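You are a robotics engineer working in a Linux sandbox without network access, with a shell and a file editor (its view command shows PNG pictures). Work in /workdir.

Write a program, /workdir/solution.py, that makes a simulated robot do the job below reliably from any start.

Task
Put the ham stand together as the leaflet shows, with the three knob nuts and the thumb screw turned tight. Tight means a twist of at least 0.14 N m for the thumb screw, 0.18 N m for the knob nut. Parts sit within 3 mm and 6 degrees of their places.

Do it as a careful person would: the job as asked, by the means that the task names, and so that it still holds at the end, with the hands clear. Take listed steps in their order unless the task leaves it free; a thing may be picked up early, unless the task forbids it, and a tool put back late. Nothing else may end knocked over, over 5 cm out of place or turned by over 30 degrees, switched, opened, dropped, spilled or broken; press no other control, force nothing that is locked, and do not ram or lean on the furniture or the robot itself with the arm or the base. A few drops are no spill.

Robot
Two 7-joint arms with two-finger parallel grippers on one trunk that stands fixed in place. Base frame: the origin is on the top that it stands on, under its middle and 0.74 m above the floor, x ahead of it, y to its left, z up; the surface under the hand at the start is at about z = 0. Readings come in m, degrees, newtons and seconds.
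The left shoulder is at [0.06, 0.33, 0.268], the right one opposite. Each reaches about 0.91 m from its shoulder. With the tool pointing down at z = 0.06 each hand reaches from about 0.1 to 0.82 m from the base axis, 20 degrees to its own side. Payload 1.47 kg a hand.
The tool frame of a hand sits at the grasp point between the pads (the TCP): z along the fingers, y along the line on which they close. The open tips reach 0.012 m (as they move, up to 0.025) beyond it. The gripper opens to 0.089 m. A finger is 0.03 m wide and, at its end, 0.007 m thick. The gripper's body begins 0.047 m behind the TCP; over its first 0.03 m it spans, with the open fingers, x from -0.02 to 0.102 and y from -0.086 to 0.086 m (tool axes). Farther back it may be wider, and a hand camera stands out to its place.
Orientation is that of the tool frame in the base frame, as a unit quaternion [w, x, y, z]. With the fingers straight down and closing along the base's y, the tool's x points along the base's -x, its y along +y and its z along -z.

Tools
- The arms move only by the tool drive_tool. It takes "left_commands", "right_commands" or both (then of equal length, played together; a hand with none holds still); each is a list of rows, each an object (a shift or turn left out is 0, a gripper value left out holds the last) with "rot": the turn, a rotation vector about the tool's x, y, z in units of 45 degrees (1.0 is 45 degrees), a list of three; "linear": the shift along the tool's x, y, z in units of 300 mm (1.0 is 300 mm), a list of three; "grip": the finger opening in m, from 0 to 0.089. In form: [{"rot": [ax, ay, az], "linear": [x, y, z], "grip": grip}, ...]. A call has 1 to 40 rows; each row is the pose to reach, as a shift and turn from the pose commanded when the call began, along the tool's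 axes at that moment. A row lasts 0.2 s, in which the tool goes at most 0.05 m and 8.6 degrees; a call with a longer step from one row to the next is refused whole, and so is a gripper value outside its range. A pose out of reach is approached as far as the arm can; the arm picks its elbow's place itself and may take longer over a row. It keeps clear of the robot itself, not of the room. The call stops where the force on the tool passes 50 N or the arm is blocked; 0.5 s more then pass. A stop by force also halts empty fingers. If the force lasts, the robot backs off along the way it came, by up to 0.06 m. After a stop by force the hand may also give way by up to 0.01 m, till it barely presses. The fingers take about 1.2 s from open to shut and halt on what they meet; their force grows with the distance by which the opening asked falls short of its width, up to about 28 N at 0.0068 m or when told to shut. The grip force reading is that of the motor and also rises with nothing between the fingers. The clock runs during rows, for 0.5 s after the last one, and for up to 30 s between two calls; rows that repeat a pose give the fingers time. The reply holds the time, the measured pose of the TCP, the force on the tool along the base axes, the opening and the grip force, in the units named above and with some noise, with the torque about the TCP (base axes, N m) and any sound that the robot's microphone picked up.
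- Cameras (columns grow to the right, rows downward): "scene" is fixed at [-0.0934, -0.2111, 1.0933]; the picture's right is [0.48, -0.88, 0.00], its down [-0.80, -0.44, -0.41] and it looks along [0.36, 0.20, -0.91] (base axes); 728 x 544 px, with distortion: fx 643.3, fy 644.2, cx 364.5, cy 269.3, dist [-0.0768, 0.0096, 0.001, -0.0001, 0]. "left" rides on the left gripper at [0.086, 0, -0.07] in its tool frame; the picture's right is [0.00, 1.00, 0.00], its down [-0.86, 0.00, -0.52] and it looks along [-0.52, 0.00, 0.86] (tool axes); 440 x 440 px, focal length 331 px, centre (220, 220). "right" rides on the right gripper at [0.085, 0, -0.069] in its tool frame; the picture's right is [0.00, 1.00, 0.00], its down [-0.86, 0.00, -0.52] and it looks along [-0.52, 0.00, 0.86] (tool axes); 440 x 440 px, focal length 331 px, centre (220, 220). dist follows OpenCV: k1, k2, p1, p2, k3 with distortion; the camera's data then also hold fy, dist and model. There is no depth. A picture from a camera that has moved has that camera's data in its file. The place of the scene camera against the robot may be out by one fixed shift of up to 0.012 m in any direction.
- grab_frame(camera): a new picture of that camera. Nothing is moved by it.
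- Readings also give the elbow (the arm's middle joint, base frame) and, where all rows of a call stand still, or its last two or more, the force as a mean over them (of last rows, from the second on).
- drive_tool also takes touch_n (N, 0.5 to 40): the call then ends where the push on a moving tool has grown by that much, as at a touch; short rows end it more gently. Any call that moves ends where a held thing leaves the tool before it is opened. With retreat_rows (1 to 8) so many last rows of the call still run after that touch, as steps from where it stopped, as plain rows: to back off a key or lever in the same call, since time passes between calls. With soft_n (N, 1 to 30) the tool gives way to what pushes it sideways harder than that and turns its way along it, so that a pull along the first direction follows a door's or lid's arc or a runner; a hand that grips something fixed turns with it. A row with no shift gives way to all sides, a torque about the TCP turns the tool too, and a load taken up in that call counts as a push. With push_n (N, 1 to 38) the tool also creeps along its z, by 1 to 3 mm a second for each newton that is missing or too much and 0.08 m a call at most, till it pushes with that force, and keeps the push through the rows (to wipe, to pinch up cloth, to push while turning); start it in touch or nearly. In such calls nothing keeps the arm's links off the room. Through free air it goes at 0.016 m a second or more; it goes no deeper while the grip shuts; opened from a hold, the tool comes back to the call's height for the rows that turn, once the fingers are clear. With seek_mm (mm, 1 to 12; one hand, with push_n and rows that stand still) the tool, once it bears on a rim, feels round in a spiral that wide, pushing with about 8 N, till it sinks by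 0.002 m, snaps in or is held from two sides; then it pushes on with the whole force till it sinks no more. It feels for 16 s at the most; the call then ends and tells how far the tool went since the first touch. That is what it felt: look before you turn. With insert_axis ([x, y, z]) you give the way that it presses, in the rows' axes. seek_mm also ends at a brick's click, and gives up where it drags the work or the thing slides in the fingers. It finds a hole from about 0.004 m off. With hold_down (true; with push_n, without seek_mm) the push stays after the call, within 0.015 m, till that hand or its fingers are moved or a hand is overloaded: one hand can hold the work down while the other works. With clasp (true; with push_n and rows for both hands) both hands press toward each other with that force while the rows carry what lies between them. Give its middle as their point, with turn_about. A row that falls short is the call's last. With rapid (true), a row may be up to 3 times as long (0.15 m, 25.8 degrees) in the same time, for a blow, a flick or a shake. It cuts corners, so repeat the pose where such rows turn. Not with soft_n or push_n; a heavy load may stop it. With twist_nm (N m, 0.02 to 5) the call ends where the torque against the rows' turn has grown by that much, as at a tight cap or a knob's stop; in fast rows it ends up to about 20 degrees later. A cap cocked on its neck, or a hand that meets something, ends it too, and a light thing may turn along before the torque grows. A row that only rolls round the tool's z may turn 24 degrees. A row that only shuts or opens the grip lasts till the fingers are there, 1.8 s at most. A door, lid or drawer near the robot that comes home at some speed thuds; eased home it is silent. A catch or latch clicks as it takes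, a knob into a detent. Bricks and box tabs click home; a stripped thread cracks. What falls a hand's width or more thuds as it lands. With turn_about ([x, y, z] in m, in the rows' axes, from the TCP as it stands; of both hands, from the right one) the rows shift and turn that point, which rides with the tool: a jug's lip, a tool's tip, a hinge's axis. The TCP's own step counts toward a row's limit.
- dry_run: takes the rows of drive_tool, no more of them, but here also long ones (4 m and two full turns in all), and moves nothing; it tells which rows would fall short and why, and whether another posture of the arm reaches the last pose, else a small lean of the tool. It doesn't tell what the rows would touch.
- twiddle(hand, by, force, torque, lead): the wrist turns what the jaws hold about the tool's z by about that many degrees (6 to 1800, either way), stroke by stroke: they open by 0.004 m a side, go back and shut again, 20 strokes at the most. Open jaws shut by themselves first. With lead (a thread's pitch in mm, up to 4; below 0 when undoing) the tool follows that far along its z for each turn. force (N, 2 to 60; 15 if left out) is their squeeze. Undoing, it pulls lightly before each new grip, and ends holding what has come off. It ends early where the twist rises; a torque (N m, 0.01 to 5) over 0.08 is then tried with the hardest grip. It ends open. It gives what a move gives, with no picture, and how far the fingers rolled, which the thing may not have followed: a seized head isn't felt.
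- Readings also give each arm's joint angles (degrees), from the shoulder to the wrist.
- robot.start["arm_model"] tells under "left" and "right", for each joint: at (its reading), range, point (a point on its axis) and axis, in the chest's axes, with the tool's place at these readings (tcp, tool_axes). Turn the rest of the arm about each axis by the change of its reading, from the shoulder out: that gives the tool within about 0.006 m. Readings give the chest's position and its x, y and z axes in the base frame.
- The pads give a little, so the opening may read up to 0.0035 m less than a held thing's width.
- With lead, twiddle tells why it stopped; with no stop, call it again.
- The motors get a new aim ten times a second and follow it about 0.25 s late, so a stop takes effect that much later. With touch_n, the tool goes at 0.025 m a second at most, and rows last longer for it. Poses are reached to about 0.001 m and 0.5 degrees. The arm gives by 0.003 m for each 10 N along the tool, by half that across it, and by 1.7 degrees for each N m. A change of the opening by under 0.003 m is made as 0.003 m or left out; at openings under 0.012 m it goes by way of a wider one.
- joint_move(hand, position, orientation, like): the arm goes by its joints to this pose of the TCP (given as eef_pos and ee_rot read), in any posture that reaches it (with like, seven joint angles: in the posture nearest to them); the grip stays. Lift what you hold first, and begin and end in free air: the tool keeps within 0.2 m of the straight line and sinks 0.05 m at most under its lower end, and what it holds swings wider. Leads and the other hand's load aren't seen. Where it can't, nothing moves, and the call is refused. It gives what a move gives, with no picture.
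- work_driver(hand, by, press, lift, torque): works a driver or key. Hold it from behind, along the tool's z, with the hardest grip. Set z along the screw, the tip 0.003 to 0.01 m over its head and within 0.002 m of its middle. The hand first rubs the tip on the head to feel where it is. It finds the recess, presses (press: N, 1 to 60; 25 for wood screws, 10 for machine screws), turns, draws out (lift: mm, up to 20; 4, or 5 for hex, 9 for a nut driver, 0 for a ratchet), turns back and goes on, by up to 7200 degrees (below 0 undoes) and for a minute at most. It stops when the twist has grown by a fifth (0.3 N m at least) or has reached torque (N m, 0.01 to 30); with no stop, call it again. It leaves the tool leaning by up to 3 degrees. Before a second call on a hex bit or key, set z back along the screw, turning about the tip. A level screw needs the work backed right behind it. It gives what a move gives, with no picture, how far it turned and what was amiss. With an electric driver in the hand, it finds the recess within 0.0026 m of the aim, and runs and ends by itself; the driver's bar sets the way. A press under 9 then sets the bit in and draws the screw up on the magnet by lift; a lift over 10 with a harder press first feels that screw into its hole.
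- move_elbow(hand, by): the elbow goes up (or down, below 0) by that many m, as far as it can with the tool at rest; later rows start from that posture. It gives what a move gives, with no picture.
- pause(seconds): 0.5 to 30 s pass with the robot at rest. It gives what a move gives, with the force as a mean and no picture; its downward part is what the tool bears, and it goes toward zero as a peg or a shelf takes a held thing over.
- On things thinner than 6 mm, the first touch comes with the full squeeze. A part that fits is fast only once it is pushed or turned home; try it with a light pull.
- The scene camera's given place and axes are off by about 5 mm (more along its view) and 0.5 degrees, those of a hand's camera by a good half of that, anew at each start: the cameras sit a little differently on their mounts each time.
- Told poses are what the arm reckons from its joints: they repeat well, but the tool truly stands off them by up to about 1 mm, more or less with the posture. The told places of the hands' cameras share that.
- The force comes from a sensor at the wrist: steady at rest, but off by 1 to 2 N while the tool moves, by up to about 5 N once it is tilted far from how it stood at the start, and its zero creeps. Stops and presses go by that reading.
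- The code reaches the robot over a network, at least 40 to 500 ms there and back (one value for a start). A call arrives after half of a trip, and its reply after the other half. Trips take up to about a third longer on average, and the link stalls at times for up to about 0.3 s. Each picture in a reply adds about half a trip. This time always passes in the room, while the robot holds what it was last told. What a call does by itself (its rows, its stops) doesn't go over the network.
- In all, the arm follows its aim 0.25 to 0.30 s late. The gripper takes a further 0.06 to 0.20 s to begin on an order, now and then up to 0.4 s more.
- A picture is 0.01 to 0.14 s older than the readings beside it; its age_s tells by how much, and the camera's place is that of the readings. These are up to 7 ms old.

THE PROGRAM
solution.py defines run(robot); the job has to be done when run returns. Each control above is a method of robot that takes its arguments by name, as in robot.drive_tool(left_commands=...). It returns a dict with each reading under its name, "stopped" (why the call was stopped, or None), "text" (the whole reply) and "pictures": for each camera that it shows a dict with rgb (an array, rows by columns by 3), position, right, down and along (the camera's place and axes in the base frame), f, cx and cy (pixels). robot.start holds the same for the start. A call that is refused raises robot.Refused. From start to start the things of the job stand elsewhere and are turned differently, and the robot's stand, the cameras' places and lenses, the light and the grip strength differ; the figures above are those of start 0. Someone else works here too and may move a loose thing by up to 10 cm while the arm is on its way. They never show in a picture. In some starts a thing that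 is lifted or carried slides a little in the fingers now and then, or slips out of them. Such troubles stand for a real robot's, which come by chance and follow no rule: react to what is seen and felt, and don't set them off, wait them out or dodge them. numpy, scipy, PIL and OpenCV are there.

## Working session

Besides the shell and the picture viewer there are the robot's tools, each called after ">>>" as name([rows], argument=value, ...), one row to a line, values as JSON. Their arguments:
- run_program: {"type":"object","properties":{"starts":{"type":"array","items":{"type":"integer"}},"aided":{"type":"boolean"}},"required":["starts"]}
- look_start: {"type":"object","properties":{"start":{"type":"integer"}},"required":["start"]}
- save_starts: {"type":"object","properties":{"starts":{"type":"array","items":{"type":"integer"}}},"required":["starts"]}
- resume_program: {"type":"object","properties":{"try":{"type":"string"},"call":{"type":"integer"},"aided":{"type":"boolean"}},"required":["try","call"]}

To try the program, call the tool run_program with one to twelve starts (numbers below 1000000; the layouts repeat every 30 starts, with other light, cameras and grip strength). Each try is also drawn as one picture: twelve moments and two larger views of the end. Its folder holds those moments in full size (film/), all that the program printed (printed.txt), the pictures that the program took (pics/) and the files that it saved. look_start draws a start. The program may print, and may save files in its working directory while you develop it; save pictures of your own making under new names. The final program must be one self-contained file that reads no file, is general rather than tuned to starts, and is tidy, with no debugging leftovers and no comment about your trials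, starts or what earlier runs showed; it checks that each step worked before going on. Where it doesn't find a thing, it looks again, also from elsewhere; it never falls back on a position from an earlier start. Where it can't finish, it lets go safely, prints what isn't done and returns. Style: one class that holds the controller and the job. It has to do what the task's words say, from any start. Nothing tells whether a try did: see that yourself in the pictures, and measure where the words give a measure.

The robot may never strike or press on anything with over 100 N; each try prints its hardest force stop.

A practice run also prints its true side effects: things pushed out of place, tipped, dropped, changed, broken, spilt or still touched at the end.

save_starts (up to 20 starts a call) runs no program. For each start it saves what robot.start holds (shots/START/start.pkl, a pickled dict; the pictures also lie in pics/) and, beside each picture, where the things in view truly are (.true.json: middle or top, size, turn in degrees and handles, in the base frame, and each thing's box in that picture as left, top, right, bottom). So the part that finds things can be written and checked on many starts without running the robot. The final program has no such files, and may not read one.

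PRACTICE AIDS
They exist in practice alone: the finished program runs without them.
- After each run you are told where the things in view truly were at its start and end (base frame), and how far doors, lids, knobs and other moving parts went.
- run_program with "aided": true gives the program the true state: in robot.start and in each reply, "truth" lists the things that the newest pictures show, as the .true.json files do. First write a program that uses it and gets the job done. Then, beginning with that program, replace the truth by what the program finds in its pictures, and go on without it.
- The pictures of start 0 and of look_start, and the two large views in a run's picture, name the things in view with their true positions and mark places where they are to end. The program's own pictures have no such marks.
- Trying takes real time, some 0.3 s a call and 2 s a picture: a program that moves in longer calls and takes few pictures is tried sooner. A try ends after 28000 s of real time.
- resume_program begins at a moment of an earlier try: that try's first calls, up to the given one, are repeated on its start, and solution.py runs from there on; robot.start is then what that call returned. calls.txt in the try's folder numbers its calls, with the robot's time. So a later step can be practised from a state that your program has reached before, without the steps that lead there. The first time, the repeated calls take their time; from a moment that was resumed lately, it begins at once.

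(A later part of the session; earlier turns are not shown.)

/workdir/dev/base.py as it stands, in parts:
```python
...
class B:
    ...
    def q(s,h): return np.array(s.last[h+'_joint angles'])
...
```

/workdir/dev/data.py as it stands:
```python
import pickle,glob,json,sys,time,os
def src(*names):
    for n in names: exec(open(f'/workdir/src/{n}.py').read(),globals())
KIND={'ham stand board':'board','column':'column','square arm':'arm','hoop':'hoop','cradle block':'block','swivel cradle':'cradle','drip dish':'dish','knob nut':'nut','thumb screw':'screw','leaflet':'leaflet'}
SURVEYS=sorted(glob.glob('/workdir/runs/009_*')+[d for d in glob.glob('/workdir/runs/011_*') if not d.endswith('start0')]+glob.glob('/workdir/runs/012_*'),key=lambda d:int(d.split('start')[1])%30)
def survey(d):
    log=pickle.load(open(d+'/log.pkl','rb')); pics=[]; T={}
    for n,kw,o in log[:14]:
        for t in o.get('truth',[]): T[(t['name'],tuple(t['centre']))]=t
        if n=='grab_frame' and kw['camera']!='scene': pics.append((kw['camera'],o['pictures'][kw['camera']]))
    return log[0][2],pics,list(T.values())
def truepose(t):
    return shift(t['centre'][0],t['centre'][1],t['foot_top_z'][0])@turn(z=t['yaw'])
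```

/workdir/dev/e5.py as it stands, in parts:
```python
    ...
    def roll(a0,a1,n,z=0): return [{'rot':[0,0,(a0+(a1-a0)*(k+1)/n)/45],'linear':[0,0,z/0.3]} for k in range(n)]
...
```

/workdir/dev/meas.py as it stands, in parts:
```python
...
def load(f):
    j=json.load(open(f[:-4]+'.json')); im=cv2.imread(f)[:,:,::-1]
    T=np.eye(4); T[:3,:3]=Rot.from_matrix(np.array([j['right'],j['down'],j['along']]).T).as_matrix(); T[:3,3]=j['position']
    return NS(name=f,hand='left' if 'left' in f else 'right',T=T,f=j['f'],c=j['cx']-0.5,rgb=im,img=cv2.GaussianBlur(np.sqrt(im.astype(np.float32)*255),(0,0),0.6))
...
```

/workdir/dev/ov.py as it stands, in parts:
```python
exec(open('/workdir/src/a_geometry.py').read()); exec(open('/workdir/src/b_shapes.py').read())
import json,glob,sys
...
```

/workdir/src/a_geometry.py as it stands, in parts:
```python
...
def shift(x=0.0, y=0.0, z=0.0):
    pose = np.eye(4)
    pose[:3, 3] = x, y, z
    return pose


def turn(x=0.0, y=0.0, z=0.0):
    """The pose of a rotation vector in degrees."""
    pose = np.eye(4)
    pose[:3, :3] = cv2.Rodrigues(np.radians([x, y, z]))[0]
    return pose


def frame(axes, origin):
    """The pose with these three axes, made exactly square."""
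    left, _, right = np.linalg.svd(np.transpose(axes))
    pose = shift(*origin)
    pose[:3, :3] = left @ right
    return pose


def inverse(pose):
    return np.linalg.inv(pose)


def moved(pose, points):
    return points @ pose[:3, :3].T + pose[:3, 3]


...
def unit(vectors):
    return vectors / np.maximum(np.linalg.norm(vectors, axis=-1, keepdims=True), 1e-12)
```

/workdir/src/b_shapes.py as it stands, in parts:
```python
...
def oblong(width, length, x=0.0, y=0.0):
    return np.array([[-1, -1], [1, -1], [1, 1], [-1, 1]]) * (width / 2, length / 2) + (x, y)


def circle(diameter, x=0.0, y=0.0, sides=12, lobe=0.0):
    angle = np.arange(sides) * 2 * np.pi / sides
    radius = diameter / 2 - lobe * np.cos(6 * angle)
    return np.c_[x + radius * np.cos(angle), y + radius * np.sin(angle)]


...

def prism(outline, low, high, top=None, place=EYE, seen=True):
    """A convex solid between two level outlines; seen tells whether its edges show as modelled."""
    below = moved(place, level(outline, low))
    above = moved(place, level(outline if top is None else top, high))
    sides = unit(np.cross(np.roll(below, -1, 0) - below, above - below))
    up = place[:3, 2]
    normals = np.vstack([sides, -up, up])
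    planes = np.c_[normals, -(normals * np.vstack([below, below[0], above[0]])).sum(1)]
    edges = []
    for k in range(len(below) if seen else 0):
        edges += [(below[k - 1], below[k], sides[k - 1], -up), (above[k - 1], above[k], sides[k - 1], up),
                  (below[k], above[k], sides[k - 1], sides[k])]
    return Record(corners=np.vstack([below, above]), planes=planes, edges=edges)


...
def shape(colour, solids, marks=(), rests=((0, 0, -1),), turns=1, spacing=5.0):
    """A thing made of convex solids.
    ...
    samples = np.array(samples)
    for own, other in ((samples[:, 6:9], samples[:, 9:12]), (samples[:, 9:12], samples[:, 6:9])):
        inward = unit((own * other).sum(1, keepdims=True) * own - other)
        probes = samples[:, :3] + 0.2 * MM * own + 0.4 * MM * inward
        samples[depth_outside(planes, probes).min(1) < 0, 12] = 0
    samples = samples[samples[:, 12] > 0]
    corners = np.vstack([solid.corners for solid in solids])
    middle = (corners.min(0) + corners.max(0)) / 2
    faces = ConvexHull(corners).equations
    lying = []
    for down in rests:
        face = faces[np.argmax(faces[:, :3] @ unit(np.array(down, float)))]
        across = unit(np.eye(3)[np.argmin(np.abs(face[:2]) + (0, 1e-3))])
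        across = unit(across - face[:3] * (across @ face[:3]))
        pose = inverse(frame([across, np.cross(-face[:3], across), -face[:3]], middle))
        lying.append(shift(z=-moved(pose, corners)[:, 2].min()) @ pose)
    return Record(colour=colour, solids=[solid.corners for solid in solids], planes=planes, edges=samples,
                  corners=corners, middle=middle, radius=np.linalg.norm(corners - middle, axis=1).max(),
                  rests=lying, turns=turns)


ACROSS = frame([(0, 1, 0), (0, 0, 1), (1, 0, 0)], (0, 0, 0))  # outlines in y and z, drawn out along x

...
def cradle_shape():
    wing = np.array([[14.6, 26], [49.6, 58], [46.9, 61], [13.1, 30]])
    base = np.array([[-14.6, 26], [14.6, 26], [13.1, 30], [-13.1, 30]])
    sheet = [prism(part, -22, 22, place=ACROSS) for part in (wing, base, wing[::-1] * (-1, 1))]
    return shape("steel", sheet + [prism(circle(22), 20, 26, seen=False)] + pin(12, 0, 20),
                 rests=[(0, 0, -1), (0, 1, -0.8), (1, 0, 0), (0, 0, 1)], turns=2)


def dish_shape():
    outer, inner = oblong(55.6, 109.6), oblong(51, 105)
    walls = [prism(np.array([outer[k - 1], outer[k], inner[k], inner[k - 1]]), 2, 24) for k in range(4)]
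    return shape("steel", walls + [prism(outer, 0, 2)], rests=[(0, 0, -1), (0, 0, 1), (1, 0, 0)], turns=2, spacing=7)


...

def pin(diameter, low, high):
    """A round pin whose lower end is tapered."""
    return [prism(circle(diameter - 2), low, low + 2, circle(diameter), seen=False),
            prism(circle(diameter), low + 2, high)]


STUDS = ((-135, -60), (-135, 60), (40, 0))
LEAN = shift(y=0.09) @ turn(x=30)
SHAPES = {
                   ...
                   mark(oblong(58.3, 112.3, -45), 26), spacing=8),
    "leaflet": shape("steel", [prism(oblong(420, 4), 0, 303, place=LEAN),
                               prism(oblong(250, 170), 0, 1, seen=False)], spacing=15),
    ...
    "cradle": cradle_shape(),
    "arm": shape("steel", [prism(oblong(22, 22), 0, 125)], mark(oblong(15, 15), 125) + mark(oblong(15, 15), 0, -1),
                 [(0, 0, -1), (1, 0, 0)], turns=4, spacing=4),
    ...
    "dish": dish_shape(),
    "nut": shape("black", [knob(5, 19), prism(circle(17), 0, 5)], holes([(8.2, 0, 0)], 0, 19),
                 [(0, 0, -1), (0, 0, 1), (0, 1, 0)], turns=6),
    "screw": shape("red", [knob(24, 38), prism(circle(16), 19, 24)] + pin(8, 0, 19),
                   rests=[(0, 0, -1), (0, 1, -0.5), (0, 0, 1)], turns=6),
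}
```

View /workdir/tmp/a.png

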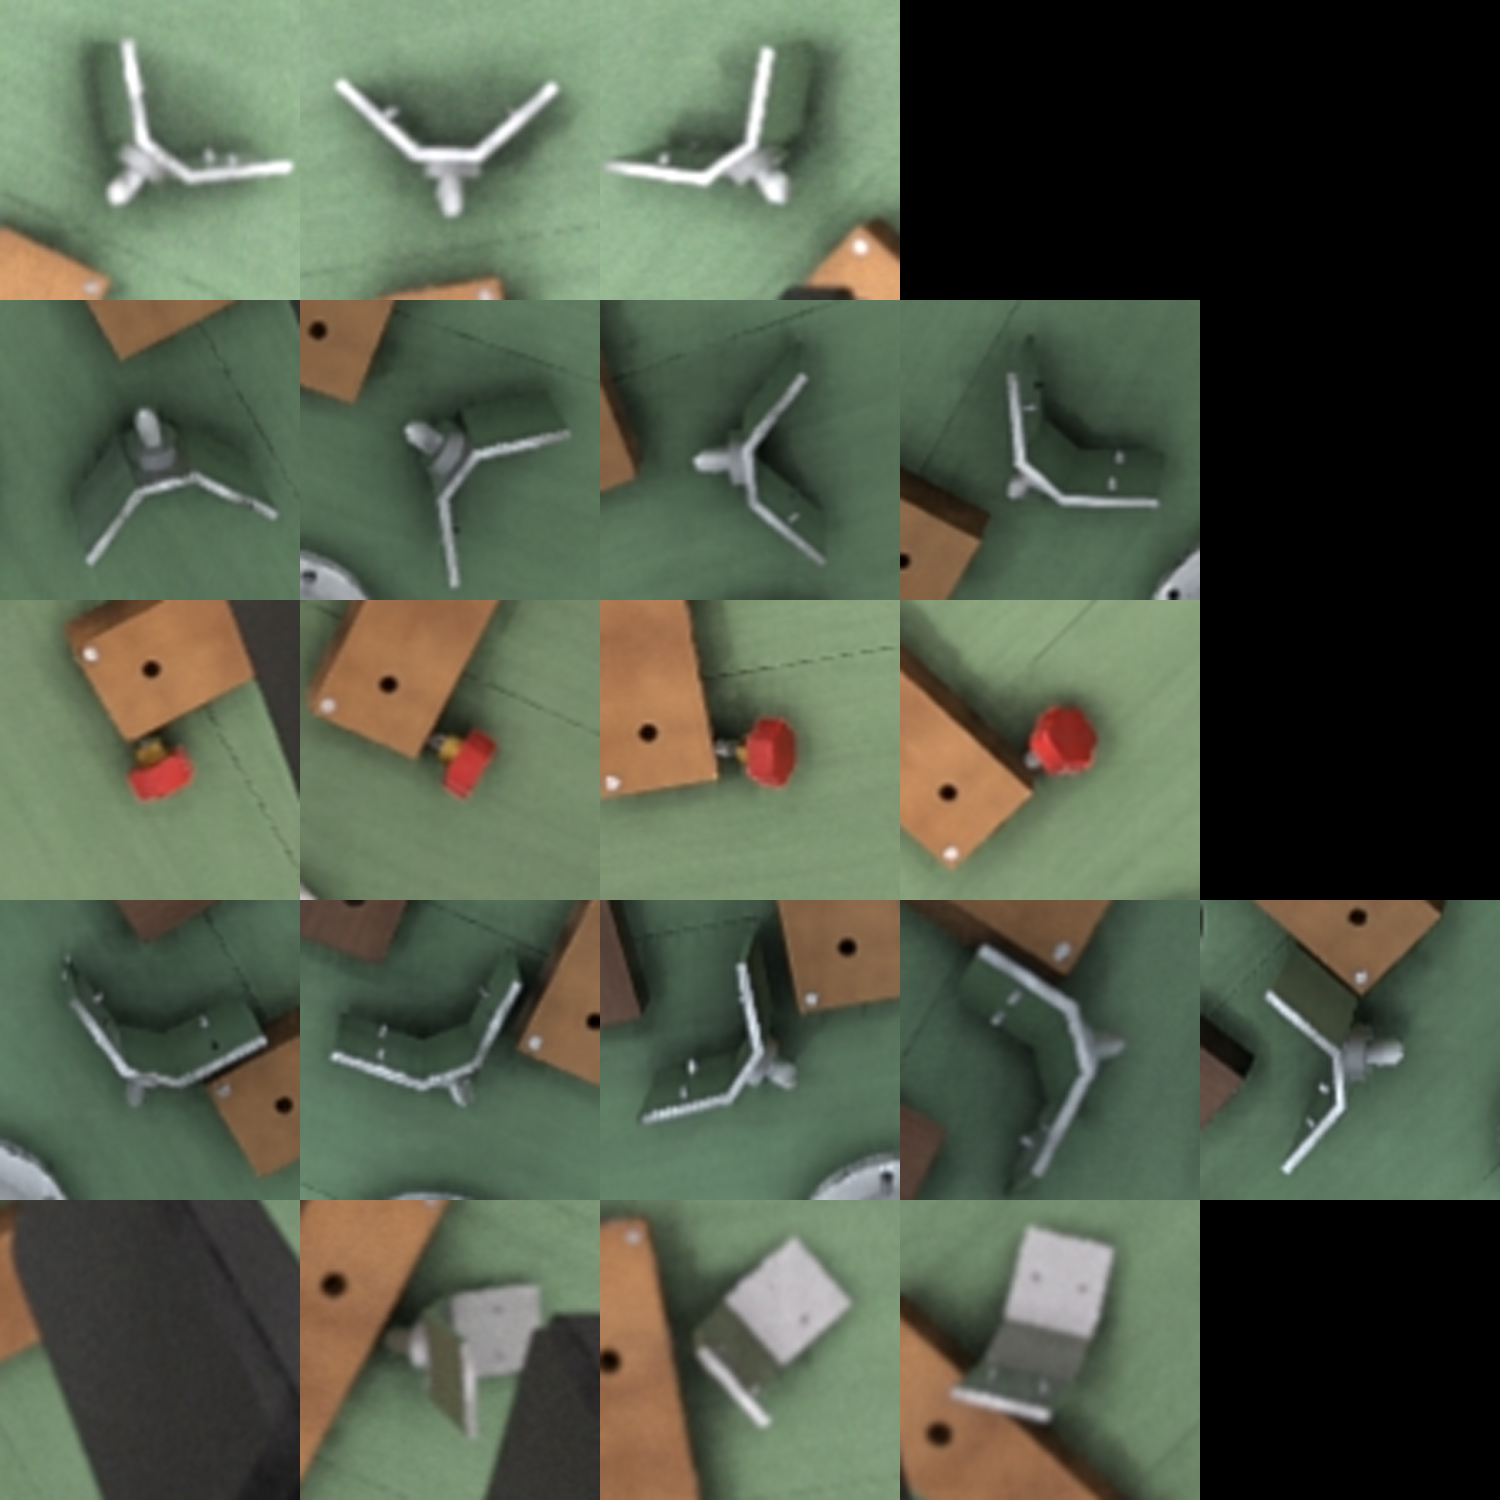

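```bash
cd /workdir && python3 - <<'EOF'
s=open('src/b_shapes.py').read()
s=s.replace('''def prism(outline, low, high, top=None, place=EYE, seen=True):
    """A convex solid between two level outlines; seen tells whether its edges show as modelled."""''','''def prism(outline, low, high, top=None, place=EYE, seen=True, plain=True):
    """A convex solid between two level outlines.

    seen tells whether its edges show as modelled, plain whether it has the thing's main colour.
    """''')
s=s.replace('''    return Record(corners=np.vstack([below, above]), planes=planes, edges=edges)
''','''    rings = [np.array([below[k - 1], below[k], above[k], above[k - 1]]) for k in range(len(below))] + [below, above]
    faces = [(ring, normal, plain) for ring, normal in zip(rings, [*np.roll(sides, 1, 0), -up, up])]
    return Record(corners=np.vstack([below, above]), planes=planes, edges=edges, faces=faces)
''')
s=s.replace('''    faces = ConvexHull(corners).equations
''','''    hull = ConvexHull(corners).equations
''').replace('face = faces[np.argmax(faces[:, :3] @ unit(np.array(down, float)))]','face = hull[np.argmax(hull[:, :3] @ unit(np.array(down, float)))]')
s=s.replace('''    return Record(colour=colour, solids=[solid.corners for solid in solids], planes=planes, edges=samples,
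                  corners=corners, middle=middle, radius=np.linalg.norm(corners - middle, axis=1).max(),
                  rests=lying, turns=turns)''','''    rings, normals, plain = zip(*[face for solid in solids for face in solid.faces])
    return Record(colour=colour, solids=[solid.corners for solid in solids], planes=planes, edges=samples,
                  corners=corners, middle=middle, radius=np.linalg.norm(corners - middle, axis=1).max(),
                  rings=np.vstack(rings), ends=np.cumsum([0] + [len(ring) for ring in rings]),
                  centres=np.array([ring.mean(0) for ring in rings]), normals=np.array(normals),
                  plain=np.array(plain), rests=lying, turns=turns)''')
s=s.replace('''def pin(diameter, low, high):
    """A round pin whose lower end is tapered."""
    return [prism(circle(diameter - 2), low, low + 2, circle(diameter), seen=False),
            prism(circle(diameter), low + 2, high)]


''','')
s=s.replace('''ACROSS =''','''def pin(diameter, length, plain=True):
    """A round pin whose lower end is tapered."""
    return [prism(circle(diameter - 2.5), 0, 2, circle(diameter), seen=False, plain=plain),
            prism(circle(diameter), 2, length, plain=plain)]


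ACROSS =''')
s=s.replace("prism(circle(16), 19, 24)] + pin(8, 0, 19)","prism(circle(16), 19, 24, plain=False)] + pin(8, 19, plain=False)")
s=s.replace("rests=[(0, 0, -1), (0, 1, -0.5), (0, 0, 1)]","rests=[(0, 0, -1), (0, 1, -0.5), (0, 1, 0), (0, 0, 1)]")
s=s.replace("prism(circle(17), 0, 5)], holes","prism(circle(17), 0, 5, plain=False)], holes")
s=s.replace("[prism(circle(22), 20, 26, seen=False)] + pin(12, 0, 20)","[prism(circle(24), 19, 26)] + pin(12, 19)")
s=s.replace('''shape("steel", sheet''','''shape("mirror", sheet''').replace('''"arm": shape("steel"''','''"arm": shape("mirror"''').replace('''return shape("steel", walls''','''return shape("mirror", walls''').replace('"leaflet": shape("steel"','"leaflet": shape("grey"')
s=s.replace("(0, 0, 1), (1, 0, 0)], turns=2, spacing=7","(0, 0, 1), (0, 1, 0)], turns=2, spacing=7")
s=s.replace("LEAN = shift(y=0.09) @ turn(x=30)","LEAN = shift(y=-0.095) @ turn(x=-30)")
s+='''def finger_reach(width):
    """How far the fingertips stand beyond the TCP at this opening."""
    return math.sqrt(0.055 ** 2 - (width / 2 - 0.009) ** 2) - 0.0299


def knuckle(width):
    """Where the outer knuckle's elbow is, as the tool's y and z."""
    return np.interp(width, (0, 0.031, 0.089), (0.045, 0.056, 0.077)), np.interp(width, (0, 0.031, 0.089), (-0.04, -0.046, -0.069))


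def finger_shape(width):
    """Both fingers as the hand's own camera sees them, in the tool frame."""
    inner, tip = width / 2 / MM, finger_reach(width) / MM
    solids = []
    for side in (EYE, turn(z=180)):
        solids += [prism(oblong(30, 6.5, 0, inner + 3.25), tip - 39, tip, place=side),
                   prism(oblong(30, 16, 0, inner + 9), tip - 48, tip - 5, oblong(18, 10, 0, inner + 6), side, seen=False),
                   prism(oblong(34, 50, 0, knuckle(width)[0] / MM - 15), tip - 72, tip - 41, oblong(32, 17, 0, inner + 10.5),
                         side, seen=False)]
    return shape("black", solids, spacing=2)


'''
open('src/b_shapes.py','w').write(s)
EOF
cat > dev/c3.py <<'EOF'
exec(open('/workdir/dev/data.py').read()); src('a_geometry','b_shapes')
cal={'left':(-1.76,0.12,-3.68,-1.53,-0.76,6.58),'right':(-1.87,1.78,1.30,-3.03,5.58,1.76)}
ims=[]
def one(run,idx):
    log=pickle.load(open(f'/workdir/runs/{run}/log.pkl','rb')); last=log[0][2]; k=0
    for n,kw,o in log:
        if 'left_eef_pos' in o: last=o
        if n=='grab_frame' and kw['camera']!='scene':
            k+=1
            if k not in idx: continue
            h=kw['camera']; p=o['pictures'][h]; c=np.array(cal[h])*1e-3; q=last[h+'_ee_rot']
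            T=frame(Rotation.from_quat(q[1:]+q[:1]).as_matrix().T,last[h+'_eef_pos']); C=frame([p['right'],p['down'],p['along']],p['position'])
            M=inverse(T)@C; print(h,M[:3,3].round(4),M[:3,2].round(4),last[h+'_width'])
            M=M@shift(*c[:3])@turn(*np.degrees(c[3:])); S=finger_shape(last[h+'_width'])
            im=cv2.resize((np.sqrt(p['rgb'][:,:,::-1]/255.)*255).astype(np.uint8),None,fx=2,fy=2,interpolation=cv2.INTER_CUBIC)
            for i,V in enumerate(S.solids):
                P=moved(inverse(M),V); u=((P[:,:2]/P[:,2:]*p['f']+220)*2-.5)
                cv2.polylines(im,[cv2.convexHull(np.round(u*16).astype(np.int32))],True,[(255,0,255),(0,255,255),(255,255,0)][i%3],1,cv2.LINE_AA,4)
            ims.append(im[380:])
one('004_start9',[3,40]); one('010_start9',[1]); one('005_start9',[2,3,4])
cv2.imwrite('/workdir/tmp/a.png',np.vstack([np.hstack(ims[i:i+2]) for i in range(0,6,2)]))
EOF
python3 dev/c3.py
```

```text
left [ 0.0869  0.0006 -0.0697] [-0.5164  0.0015  0.8563] 0.0887
right [ 0.0855  0.0001 -0.07  ] [-0.5176 -0.0018  0.8556] 0.0887
left [ 0.0867  0.0004 -0.0697] [-5.160e-01  1.000e-04  8.566e-01] 0.0313
left [ 0.0863  0.0006 -0.0698] [-0.5168  0.0017  0.8561] 0.0499
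left [ 0.0862  0.0006 -0.0698] [-0.5167  0.0013  0.8562] 0.0299
left [ 0.0861  0.0007 -0.0698] [-0.5169  0.0018  0.8561] 0.0299
```

View /workdir/tmp/a.png

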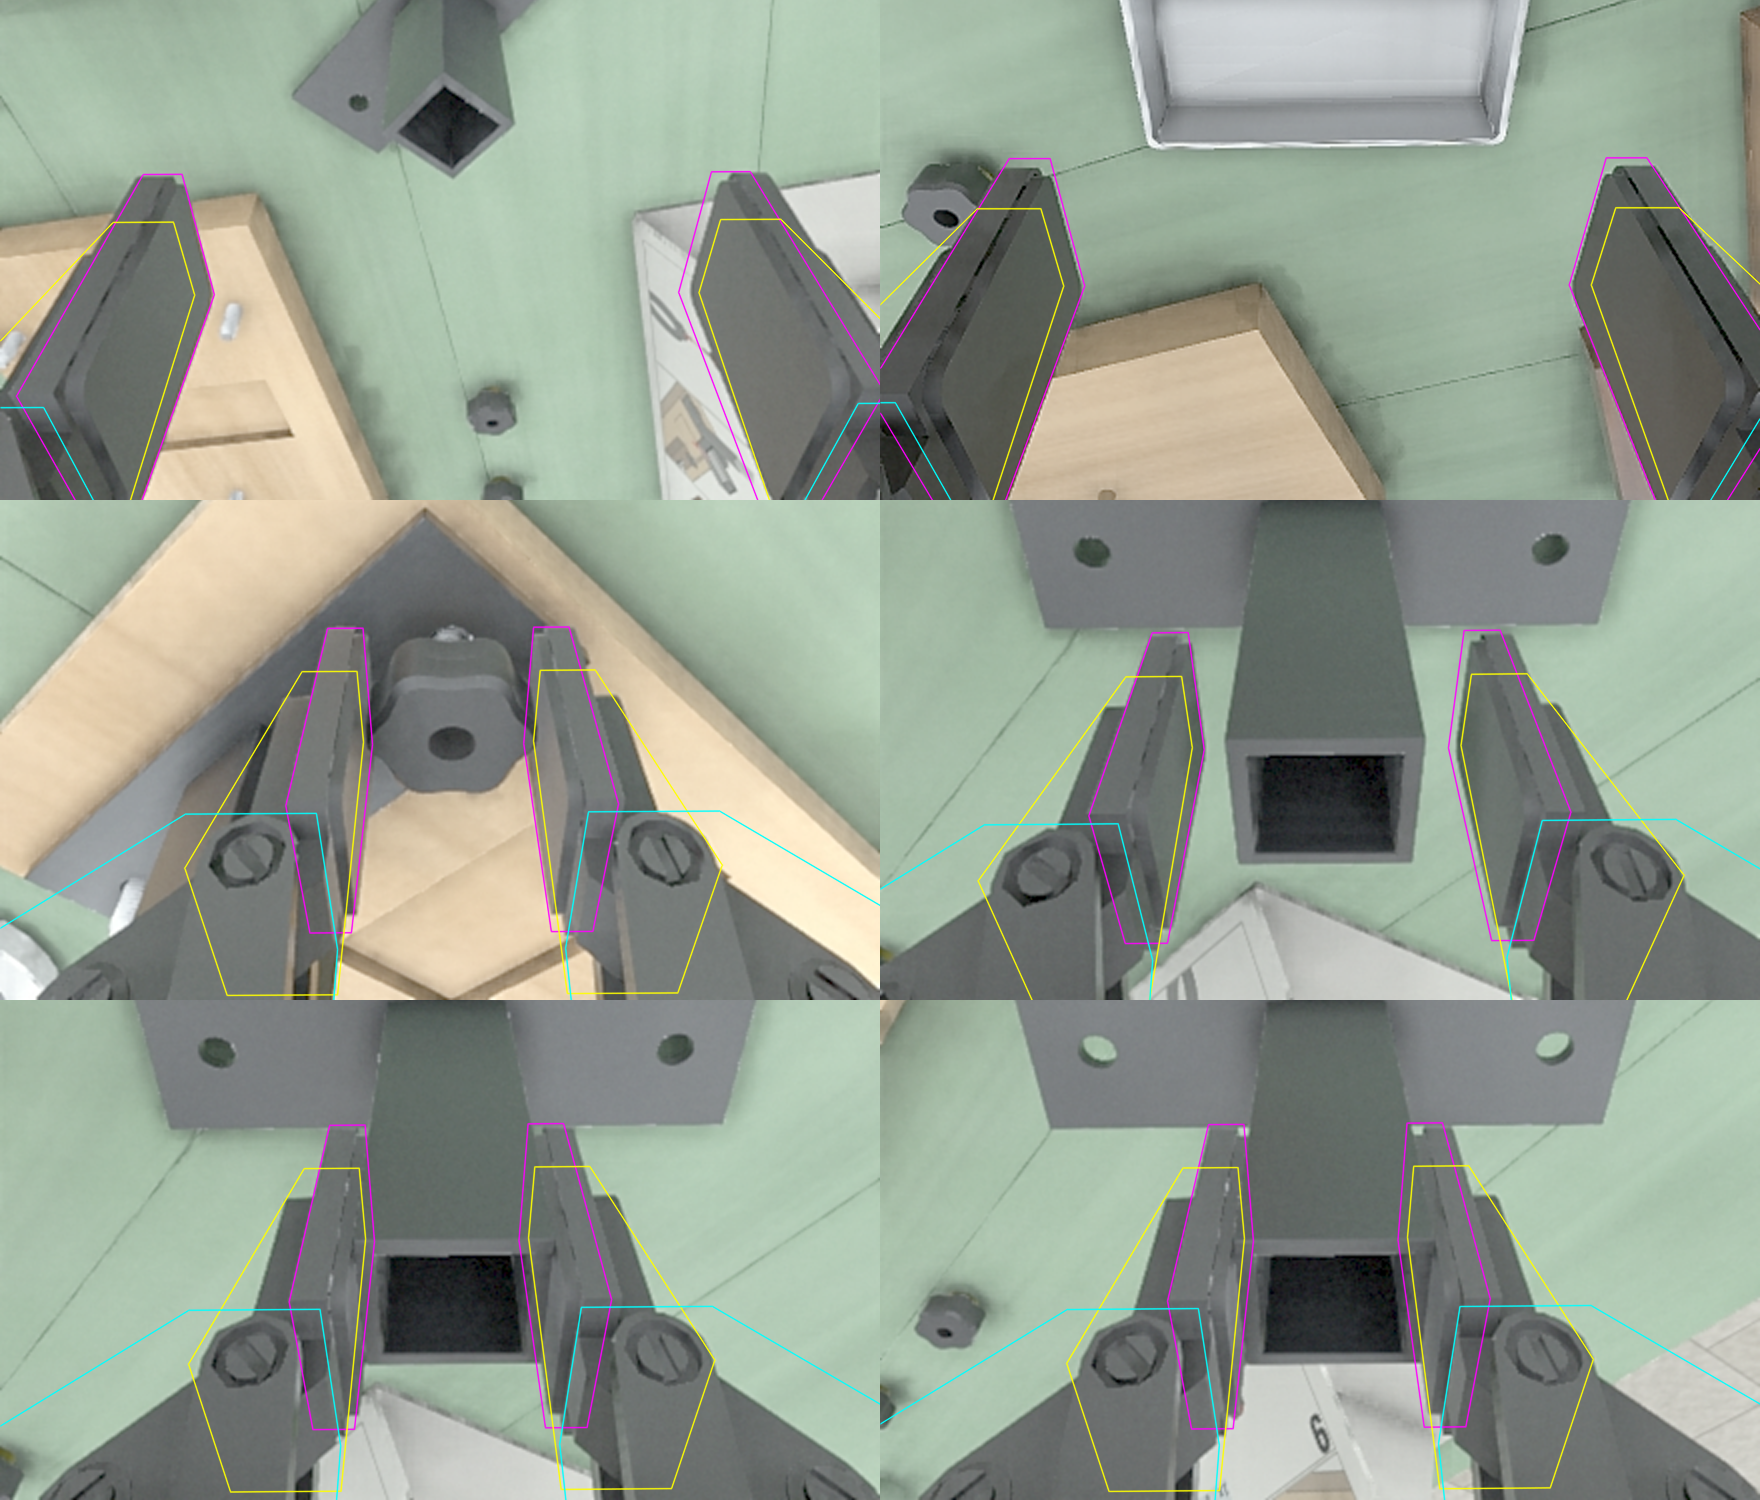

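```bash
cd /workdir; ls; ls src dev runs | head -120; cat src/a_geometry.py
```

```text
dev
pics
runs
shots
solution.py
src
start0
tmp
dev:
base.py
c1.py
c2.py
c3.py
data.py
e1.py
e2.py
e3.py
e4.py
e5.py
e6.py
e7.py
kin.py
m1.py
m2.py
m3.py
meas.py
ov.py
sheet.py

runs:
003_start0
004_start9
005_start9
006_start9
007_start9
008_start9
009_start23
009_start28
009_start4
009_start7
010_start9
011_start0
011_start31
011_start32
011_start33
011_start35
011_start36
011_start38
011_start40
011_start41
011_start42
011_start44
011_start48
012_start0
012_start43
012_start45
012_start46
012_start50
012_start52
012_start54
012_start55
012_start56
012_start57
012_start58
012_start59

src:
a_geometry.py
b_shapes.py
"""Puts the ham stand together as its leaflet shows.

The hand cameras find each part by its outline and its edges. A part is picked with a grip that
also fits at its place (by way of the table if there is none), set in by touch and checked by eye.
Poses are 4 x 4 matrices in the base frame, in metres; shapes are written in millimetres.
"""
import itertools
import math
from types import SimpleNamespace as Record

import cv2
import numpy as np
from scipy.spatial import ConvexHull
from scipy.spatial.transform import Rotation

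MM = 0.001
HANDS = ("left", "right")
EYE = np.eye(4)


# ------------------------------------------------------------------------------------------ poses

def shift(x=0.0, y=0.0, z=0.0):
    pose = np.eye(4)
    pose[:3, 3] = x, y, z
    return pose


def turn(x=0.0, y=0.0, z=0.0):
    """The pose of a rotation vector in degrees."""
    pose = np.eye(4)
    pose[:3, :3] = cv2.Rodrigues(np.radians([x, y, z]))[0]
    return pose


def frame(axes, origin):
    """The pose with these three axes, made exactly square."""
    left, _, right = np.linalg.svd(np.transpose(axes))
    pose = shift(*origin)
    pose[:3, :3] = left @ right
    return pose


def inverse(pose):
    return np.linalg.inv(pose)


def moved(pose, points):
    return points @ pose[:3, :3].T + pose[:3, 3]


def rotation_vector(pose):
    """A pose's rotation vector in degrees."""
    return Rotation.from_matrix(pose[:3, :3]).as_rotvec(degrees=True)


def apart(one, other):
    """The distance and the angle between two poses."""
    step = inverse(one) @ other
    return np.linalg.norm(step[:3, 3]), np.linalg.norm(rotation_vector(step))


def heading(pose):
    return math.degrees(math.atan2(pose[1, 0], pose[0, 0]))


def swung(pose, point, degrees):
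    """The pose turned about the upright line through a point."""
    return shift(*point) @ turn(z=degrees) @ shift(*-point) @ pose


def between(one, other, count):
    """Poses that lead in a straight line to the other pose, without the first."""
    step = inverse(one) @ other
    spin = rotation_vector(step)
    return [one @ shift(*step[:3, 3] * k / count) @ turn(*spin * k / count) for k in range(1, count + 1)]


def unit(vectors):
    return vectors / np.maximum(np.linalg.norm(vectors, axis=-1, keepdims=True), 1e-12)
```

```bash
cd /workdir; cat src/b_shapes.py
```

```text
# ----------------------------------------------------------------------------------------- shapes

def oblong(width, length, x=0.0, y=0.0):
    return np.array([[-1, -1], [1, -1], [1, 1], [-1, 1]]) * (width / 2, length / 2) + (x, y)


def circle(diameter, x=0.0, y=0.0, sides=12, lobe=0.0):
    angle = np.arange(sides) * 2 * np.pi / sides
    radius = diameter / 2 - lobe * np.cos(6 * angle)
    return np.c_[x + radius * np.cos(angle), y + radius * np.sin(angle)]


def level(outline, z):
    return np.c_[outline, np.full(len(outline), z)] * MM


def prism(outline, low, high, top=None, place=EYE, seen=True, plain=True):
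    """A convex solid between two level outlines.

    seen tells whether its edges show as modelled, plain whether it has the thing's main colour.
    """
    below = moved(place, level(outline, low))
    above = moved(place, level(outline if top is None else top, high))
    sides = unit(np.cross(np.roll(below, -1, 0) - below, above - below))
    up = place[:3, 2]
    normals = np.vstack([sides, -up, up])
    planes = np.c_[normals, -(normals * np.vstack([below, below[0], above[0]])).sum(1)]
    edges = []
    for k in range(len(below) if seen else 0):
        edges += [(below[k - 1], below[k], sides[k - 1], -up), (above[k - 1], above[k], sides[k - 1], up),
                  (below[k], above[k], sides[k - 1], sides[k])]
    rings = [np.array([below[k - 1], below[k], above[k], above[k - 1]]) for k in range(len(below))] + [below, above]
    faces = [(ring, normal, plain) for ring, normal in zip(rings, [*np.roll(sides, 1, 0), -up, up])]
    return Record(corners=np.vstack([below, above]), planes=planes, edges=edges, faces=faces)


def mark(outline, z, facing=1):
    """The edges of a figure on a level face, such as the mouth of a hole."""
    points, normal = level(outline, z), np.array([0.0, 0.0, facing])
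    return [(points[k - 1], points[k], normal, normal) for k in range(len(points))]


def holes(places, low, high):
    rims = [circle(diameter, x, y) for diameter, x, y in places]
    return [edge for rim in rims for edge in mark(rim, high) + mark(rim, low, -1)]


def depth_outside(planes, points):
    """How far each point lies outside each convex solid (below 0: inside)."""
    flat = planes.reshape(-1, 4)
    return (points @ flat[:, :3].T + flat[:, 3]).reshape(len(points), *planes.shape[:2]).max(2)


def shape(colour, solids, marks=(), rests=((0, 0, -1),), turns=1, spacing=5.0):
    """A thing made of convex solids.

    rests are the directions that can point down when it lies loose; turns is how often it looks
    alike in one turn about its z. Its edges are kept as samples: point, direction, the normals of
    the two faces, the length stood for, and whether the edge shows only as a contour.
    """
    most = max(len(solid.planes) for solid in solids)
    planes = np.array([np.resize(solid.planes, (most, 4)) for solid in solids])
    samples = []
    for start, end, one, other in [edge for solid in solids for edge in solid.edges] + list(marks):
        length = np.linalg.norm(end - start)
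        count = max(1, round(length / (spacing * MM)))
        for along in (np.arange(count) + 0.5) / count:
            samples.append(np.r_[start + along * (end - start), unit(end - start), one, other,
                                 length / count, 0.8 < one @ other < 0.9999])
    samples = np.array(samples)
    for own, other in ((samples[:, 6:9], samples[:, 9:12]), (samples[:, 9:12], samples[:, 6:9])):
        inward = unit((own * other).sum(1, keepdims=True) * own - other)
        probes = samples[:, :3] + 0.2 * MM * own + 0.4 * MM * inward
        samples[depth_outside(planes, probes).min(1) < 0, 12] = 0
    samples = samples[samples[:, 12] > 0]
    corners = np.vstack([solid.corners for solid in solids])
    middle = (corners.min(0) + corners.max(0)) / 2
    hull = ConvexHull(corners).equations
    lying = []
    for down in rests:
        face = hull[np.argmax(hull[:, :3] @ unit(np.array(down, float)))]
        across = unit(np.eye(3)[np.argmin(np.abs(face[:2]) + (0, 1e-3))])
        across = unit(across - face[:3] * (across @ face[:3]))
        pose = inverse(frame([across, np.cross(-face[:3], across), -face[:3]], middle))
        lying.append(shift(z=-moved(pose, corners)[:, 2].min()) @ pose)
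    rings, normals, plain = zip(*[face for solid in solids for face in solid.faces])
    return Record(colour=colour, solids=[solid.corners for solid in solids], planes=planes, edges=samples,
                  corners=corners, middle=middle, radius=np.linalg.norm(corners - middle, axis=1).max(),
                  rings=np.vstack(rings), ends=np.cumsum([0] + [len(ring) for ring in rings]),
                  centres=np.array([ring.mean(0) for ring in rings]), normals=np.array(normals),
                  plain=np.array(plain), rests=lying, turns=turns)


def pin(diameter, length, plain=True):
    """A round pin whose lower end is tapered."""
    return [prism(circle(diameter - 2.5), 0, 2, circle(diameter), seen=False, plain=plain),
            prism(circle(diameter), 2, length, plain=plain)]


ACROSS = frame([(0, 1, 0), (0, 0, 1), (1, 0, 0)], (0, 0, 0))  # outlines in y and z, drawn out along x


def hoop_shape():
    outer, inner = circle(78.2, 0, 69.5, 24), circle(70.0, 0, 69.5, 24)
    ring = [prism(np.array([outer[k - 1], outer[k], inner[k], inner[k - 1]]), -11, 11, place=ACROSS)
            for k in range(24)]
    return shape("black", ring + [prism(oblong(22, 26), 104.5, 114), prism(oblong(22, 26), 26, 34.5),
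                                  prism(oblong(14, 14), 0, 26)],
                 mark(circle(8.2), 114), [(1, 0, 0)], turns=2)


def cradle_shape():
    wing = np.array([[14.6, 26], [49.6, 58], [46.9, 61], [13.1, 30]])
    base = np.array([[-14.6, 26], [14.6, 26], [13.1, 30], [-13.1, 30]])
    sheet = [prism(part, -22, 22, place=ACROSS) for part in (wing, base, wing[::-1] * (-1, 1))]
    return shape("mirror", sheet + [prism(circle(24), 19, 26)] + pin(12, 19),
                 rests=[(0, 0, -1), (0, 1, -0.8), (1, 0, 0), (0, 0, 1)], turns=2)


def dish_shape():
    outer, inner = oblong(55.6, 109.6), oblong(51, 105)
    walls = [prism(np.array([outer[k - 1], outer[k], inner[k], inner[k - 1]]), 2, 24) for k in range(4)]
    return shape("mirror", walls + [prism(outer, 0, 2)], rests=[(0, 0, -1), (0, 0, 1), (0, 1, 0)], turns=2, spacing=7)


def knob(low, high):
    """A six-lobed head; only its round core hides what lies behind it."""
    head = prism(circle(29.4, sides=36, lobe=1.0), low, high)
    head.planes = prism(circle(27), low, high).planes
    return head


STUDS = ((-135, -60), (-135, 60), (40, 0))
LEAN = shift(y=-0.095) @ turn(x=-30)
SHAPES = {
    "board": shape("wood", [prism(oblong(380, 170), 0, 26)]
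                   + [prism(circle(8, x, y, 6), 26, top, seen=False)
                      for (x, y), top in zip(STUDS + ((80, 0),), (43, 43, 58, 39))],
                   mark(oblong(58.3, 112.3, -45), 26), spacing=8),
    "leaflet": shape("grey", [prism(oblong(420, 4), 0, 303, place=LEAN),
                               prism(oblong(250, 170), 0, 1, seen=False)], spacing=15),
    "rack": shape("orange", [prism(oblong(170, 60), 0, 32)], turns=2, spacing=8),
    "tray": shape("orange", [prism(oblong(200, 60), 0, 24)], mark(circle(14, 35), 24) + mark(circle(10, -70), 24),
                  spacing=8),
    "column": shape("black", [prism(oblong(50, 156), 0, 5), prism(oblong(30, 30), 5, 85)],
                    holes([(8.8, 0, -60), (8.8, 0, 60)], 0, 5) + mark(oblong(23, 23), 85),
                    [(0, 0, -1), (1, 0, 0.13), (0, 1, 0.8)], turns=2),
    "block": shape("brown", [prism(oblong(150, 50), 0, 20)], holes([(9, -50, 0), (9, -10, 0), (13, 45, 0)], 0, 20),
                   [(0, 0, -1), (0, 1, 0)]),
    "cradle": cradle_shape(),
    "arm": shape("mirror", [prism(oblong(22, 22), 0, 125)], mark(oblong(15, 15), 125) + mark(oblong(15, 15), 0, -1),
                 [(0, 0, -1), (1, 0, 0)], turns=4, spacing=4),
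    "hoop": hoop_shape(),
    "dish": dish_shape(),
    "nut": shape("black", [knob(5, 19), prism(circle(17), 0, 5, plain=False)], holes([(8.2, 0, 0)], 0, 19),
                 [(0, 0, -1), (0, 0, 1), (0, 1, 0)], turns=6),
    "screw": shape("red", [knob(24, 38), prism(circle(16), 19, 24, plain=False)] + pin(8, 19, plain=False),
                   rests=[(0, 0, -1), (0, 1, -0.5), (0, 1, 0), (0, 0, 1)], turns=6),
}


def finger_reach(width):
    """How far the fingertips stand beyond the TCP at this opening."""
    return math.sqrt(0.055 ** 2 - (width / 2 - 0.009) ** 2) - 0.0299


def knuckle(width):
    """Where the outer knuckle's elbow is, as the tool's y and z."""
    return np.interp(width, (0, 0.031, 0.089), (0.045, 0.056, 0.077)), np.interp(width, (0, 0.031, 0.089), (-0.04, -0.046, -0.069))


def finger_shape(width):
    """Both fingers as the hand's own camera sees them, in the tool frame."""
    inner, tip = width / 2 / MM, finger_reach(width) / MM
    solids = []
    for side in (EYE, turn(z=180)):
        solids += [prism(oblong(30, 6.5, 0, inner + 3.25), tip - 39, tip, place=side),
                   prism(oblong(30, 16, 0, inner + 9), tip - 48, tip - 5, oblong(18, 10, 0, inner + 6), side, seen=False),
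                   prism(oblong(34, 50, 0, knuckle(width)[0] / MM - 15), tip - 72, tip - 41, oblong(32, 17, 0, inner + 10.5),
                         side, seen=False)]
    return shape("black", solids, spacing=2)
```

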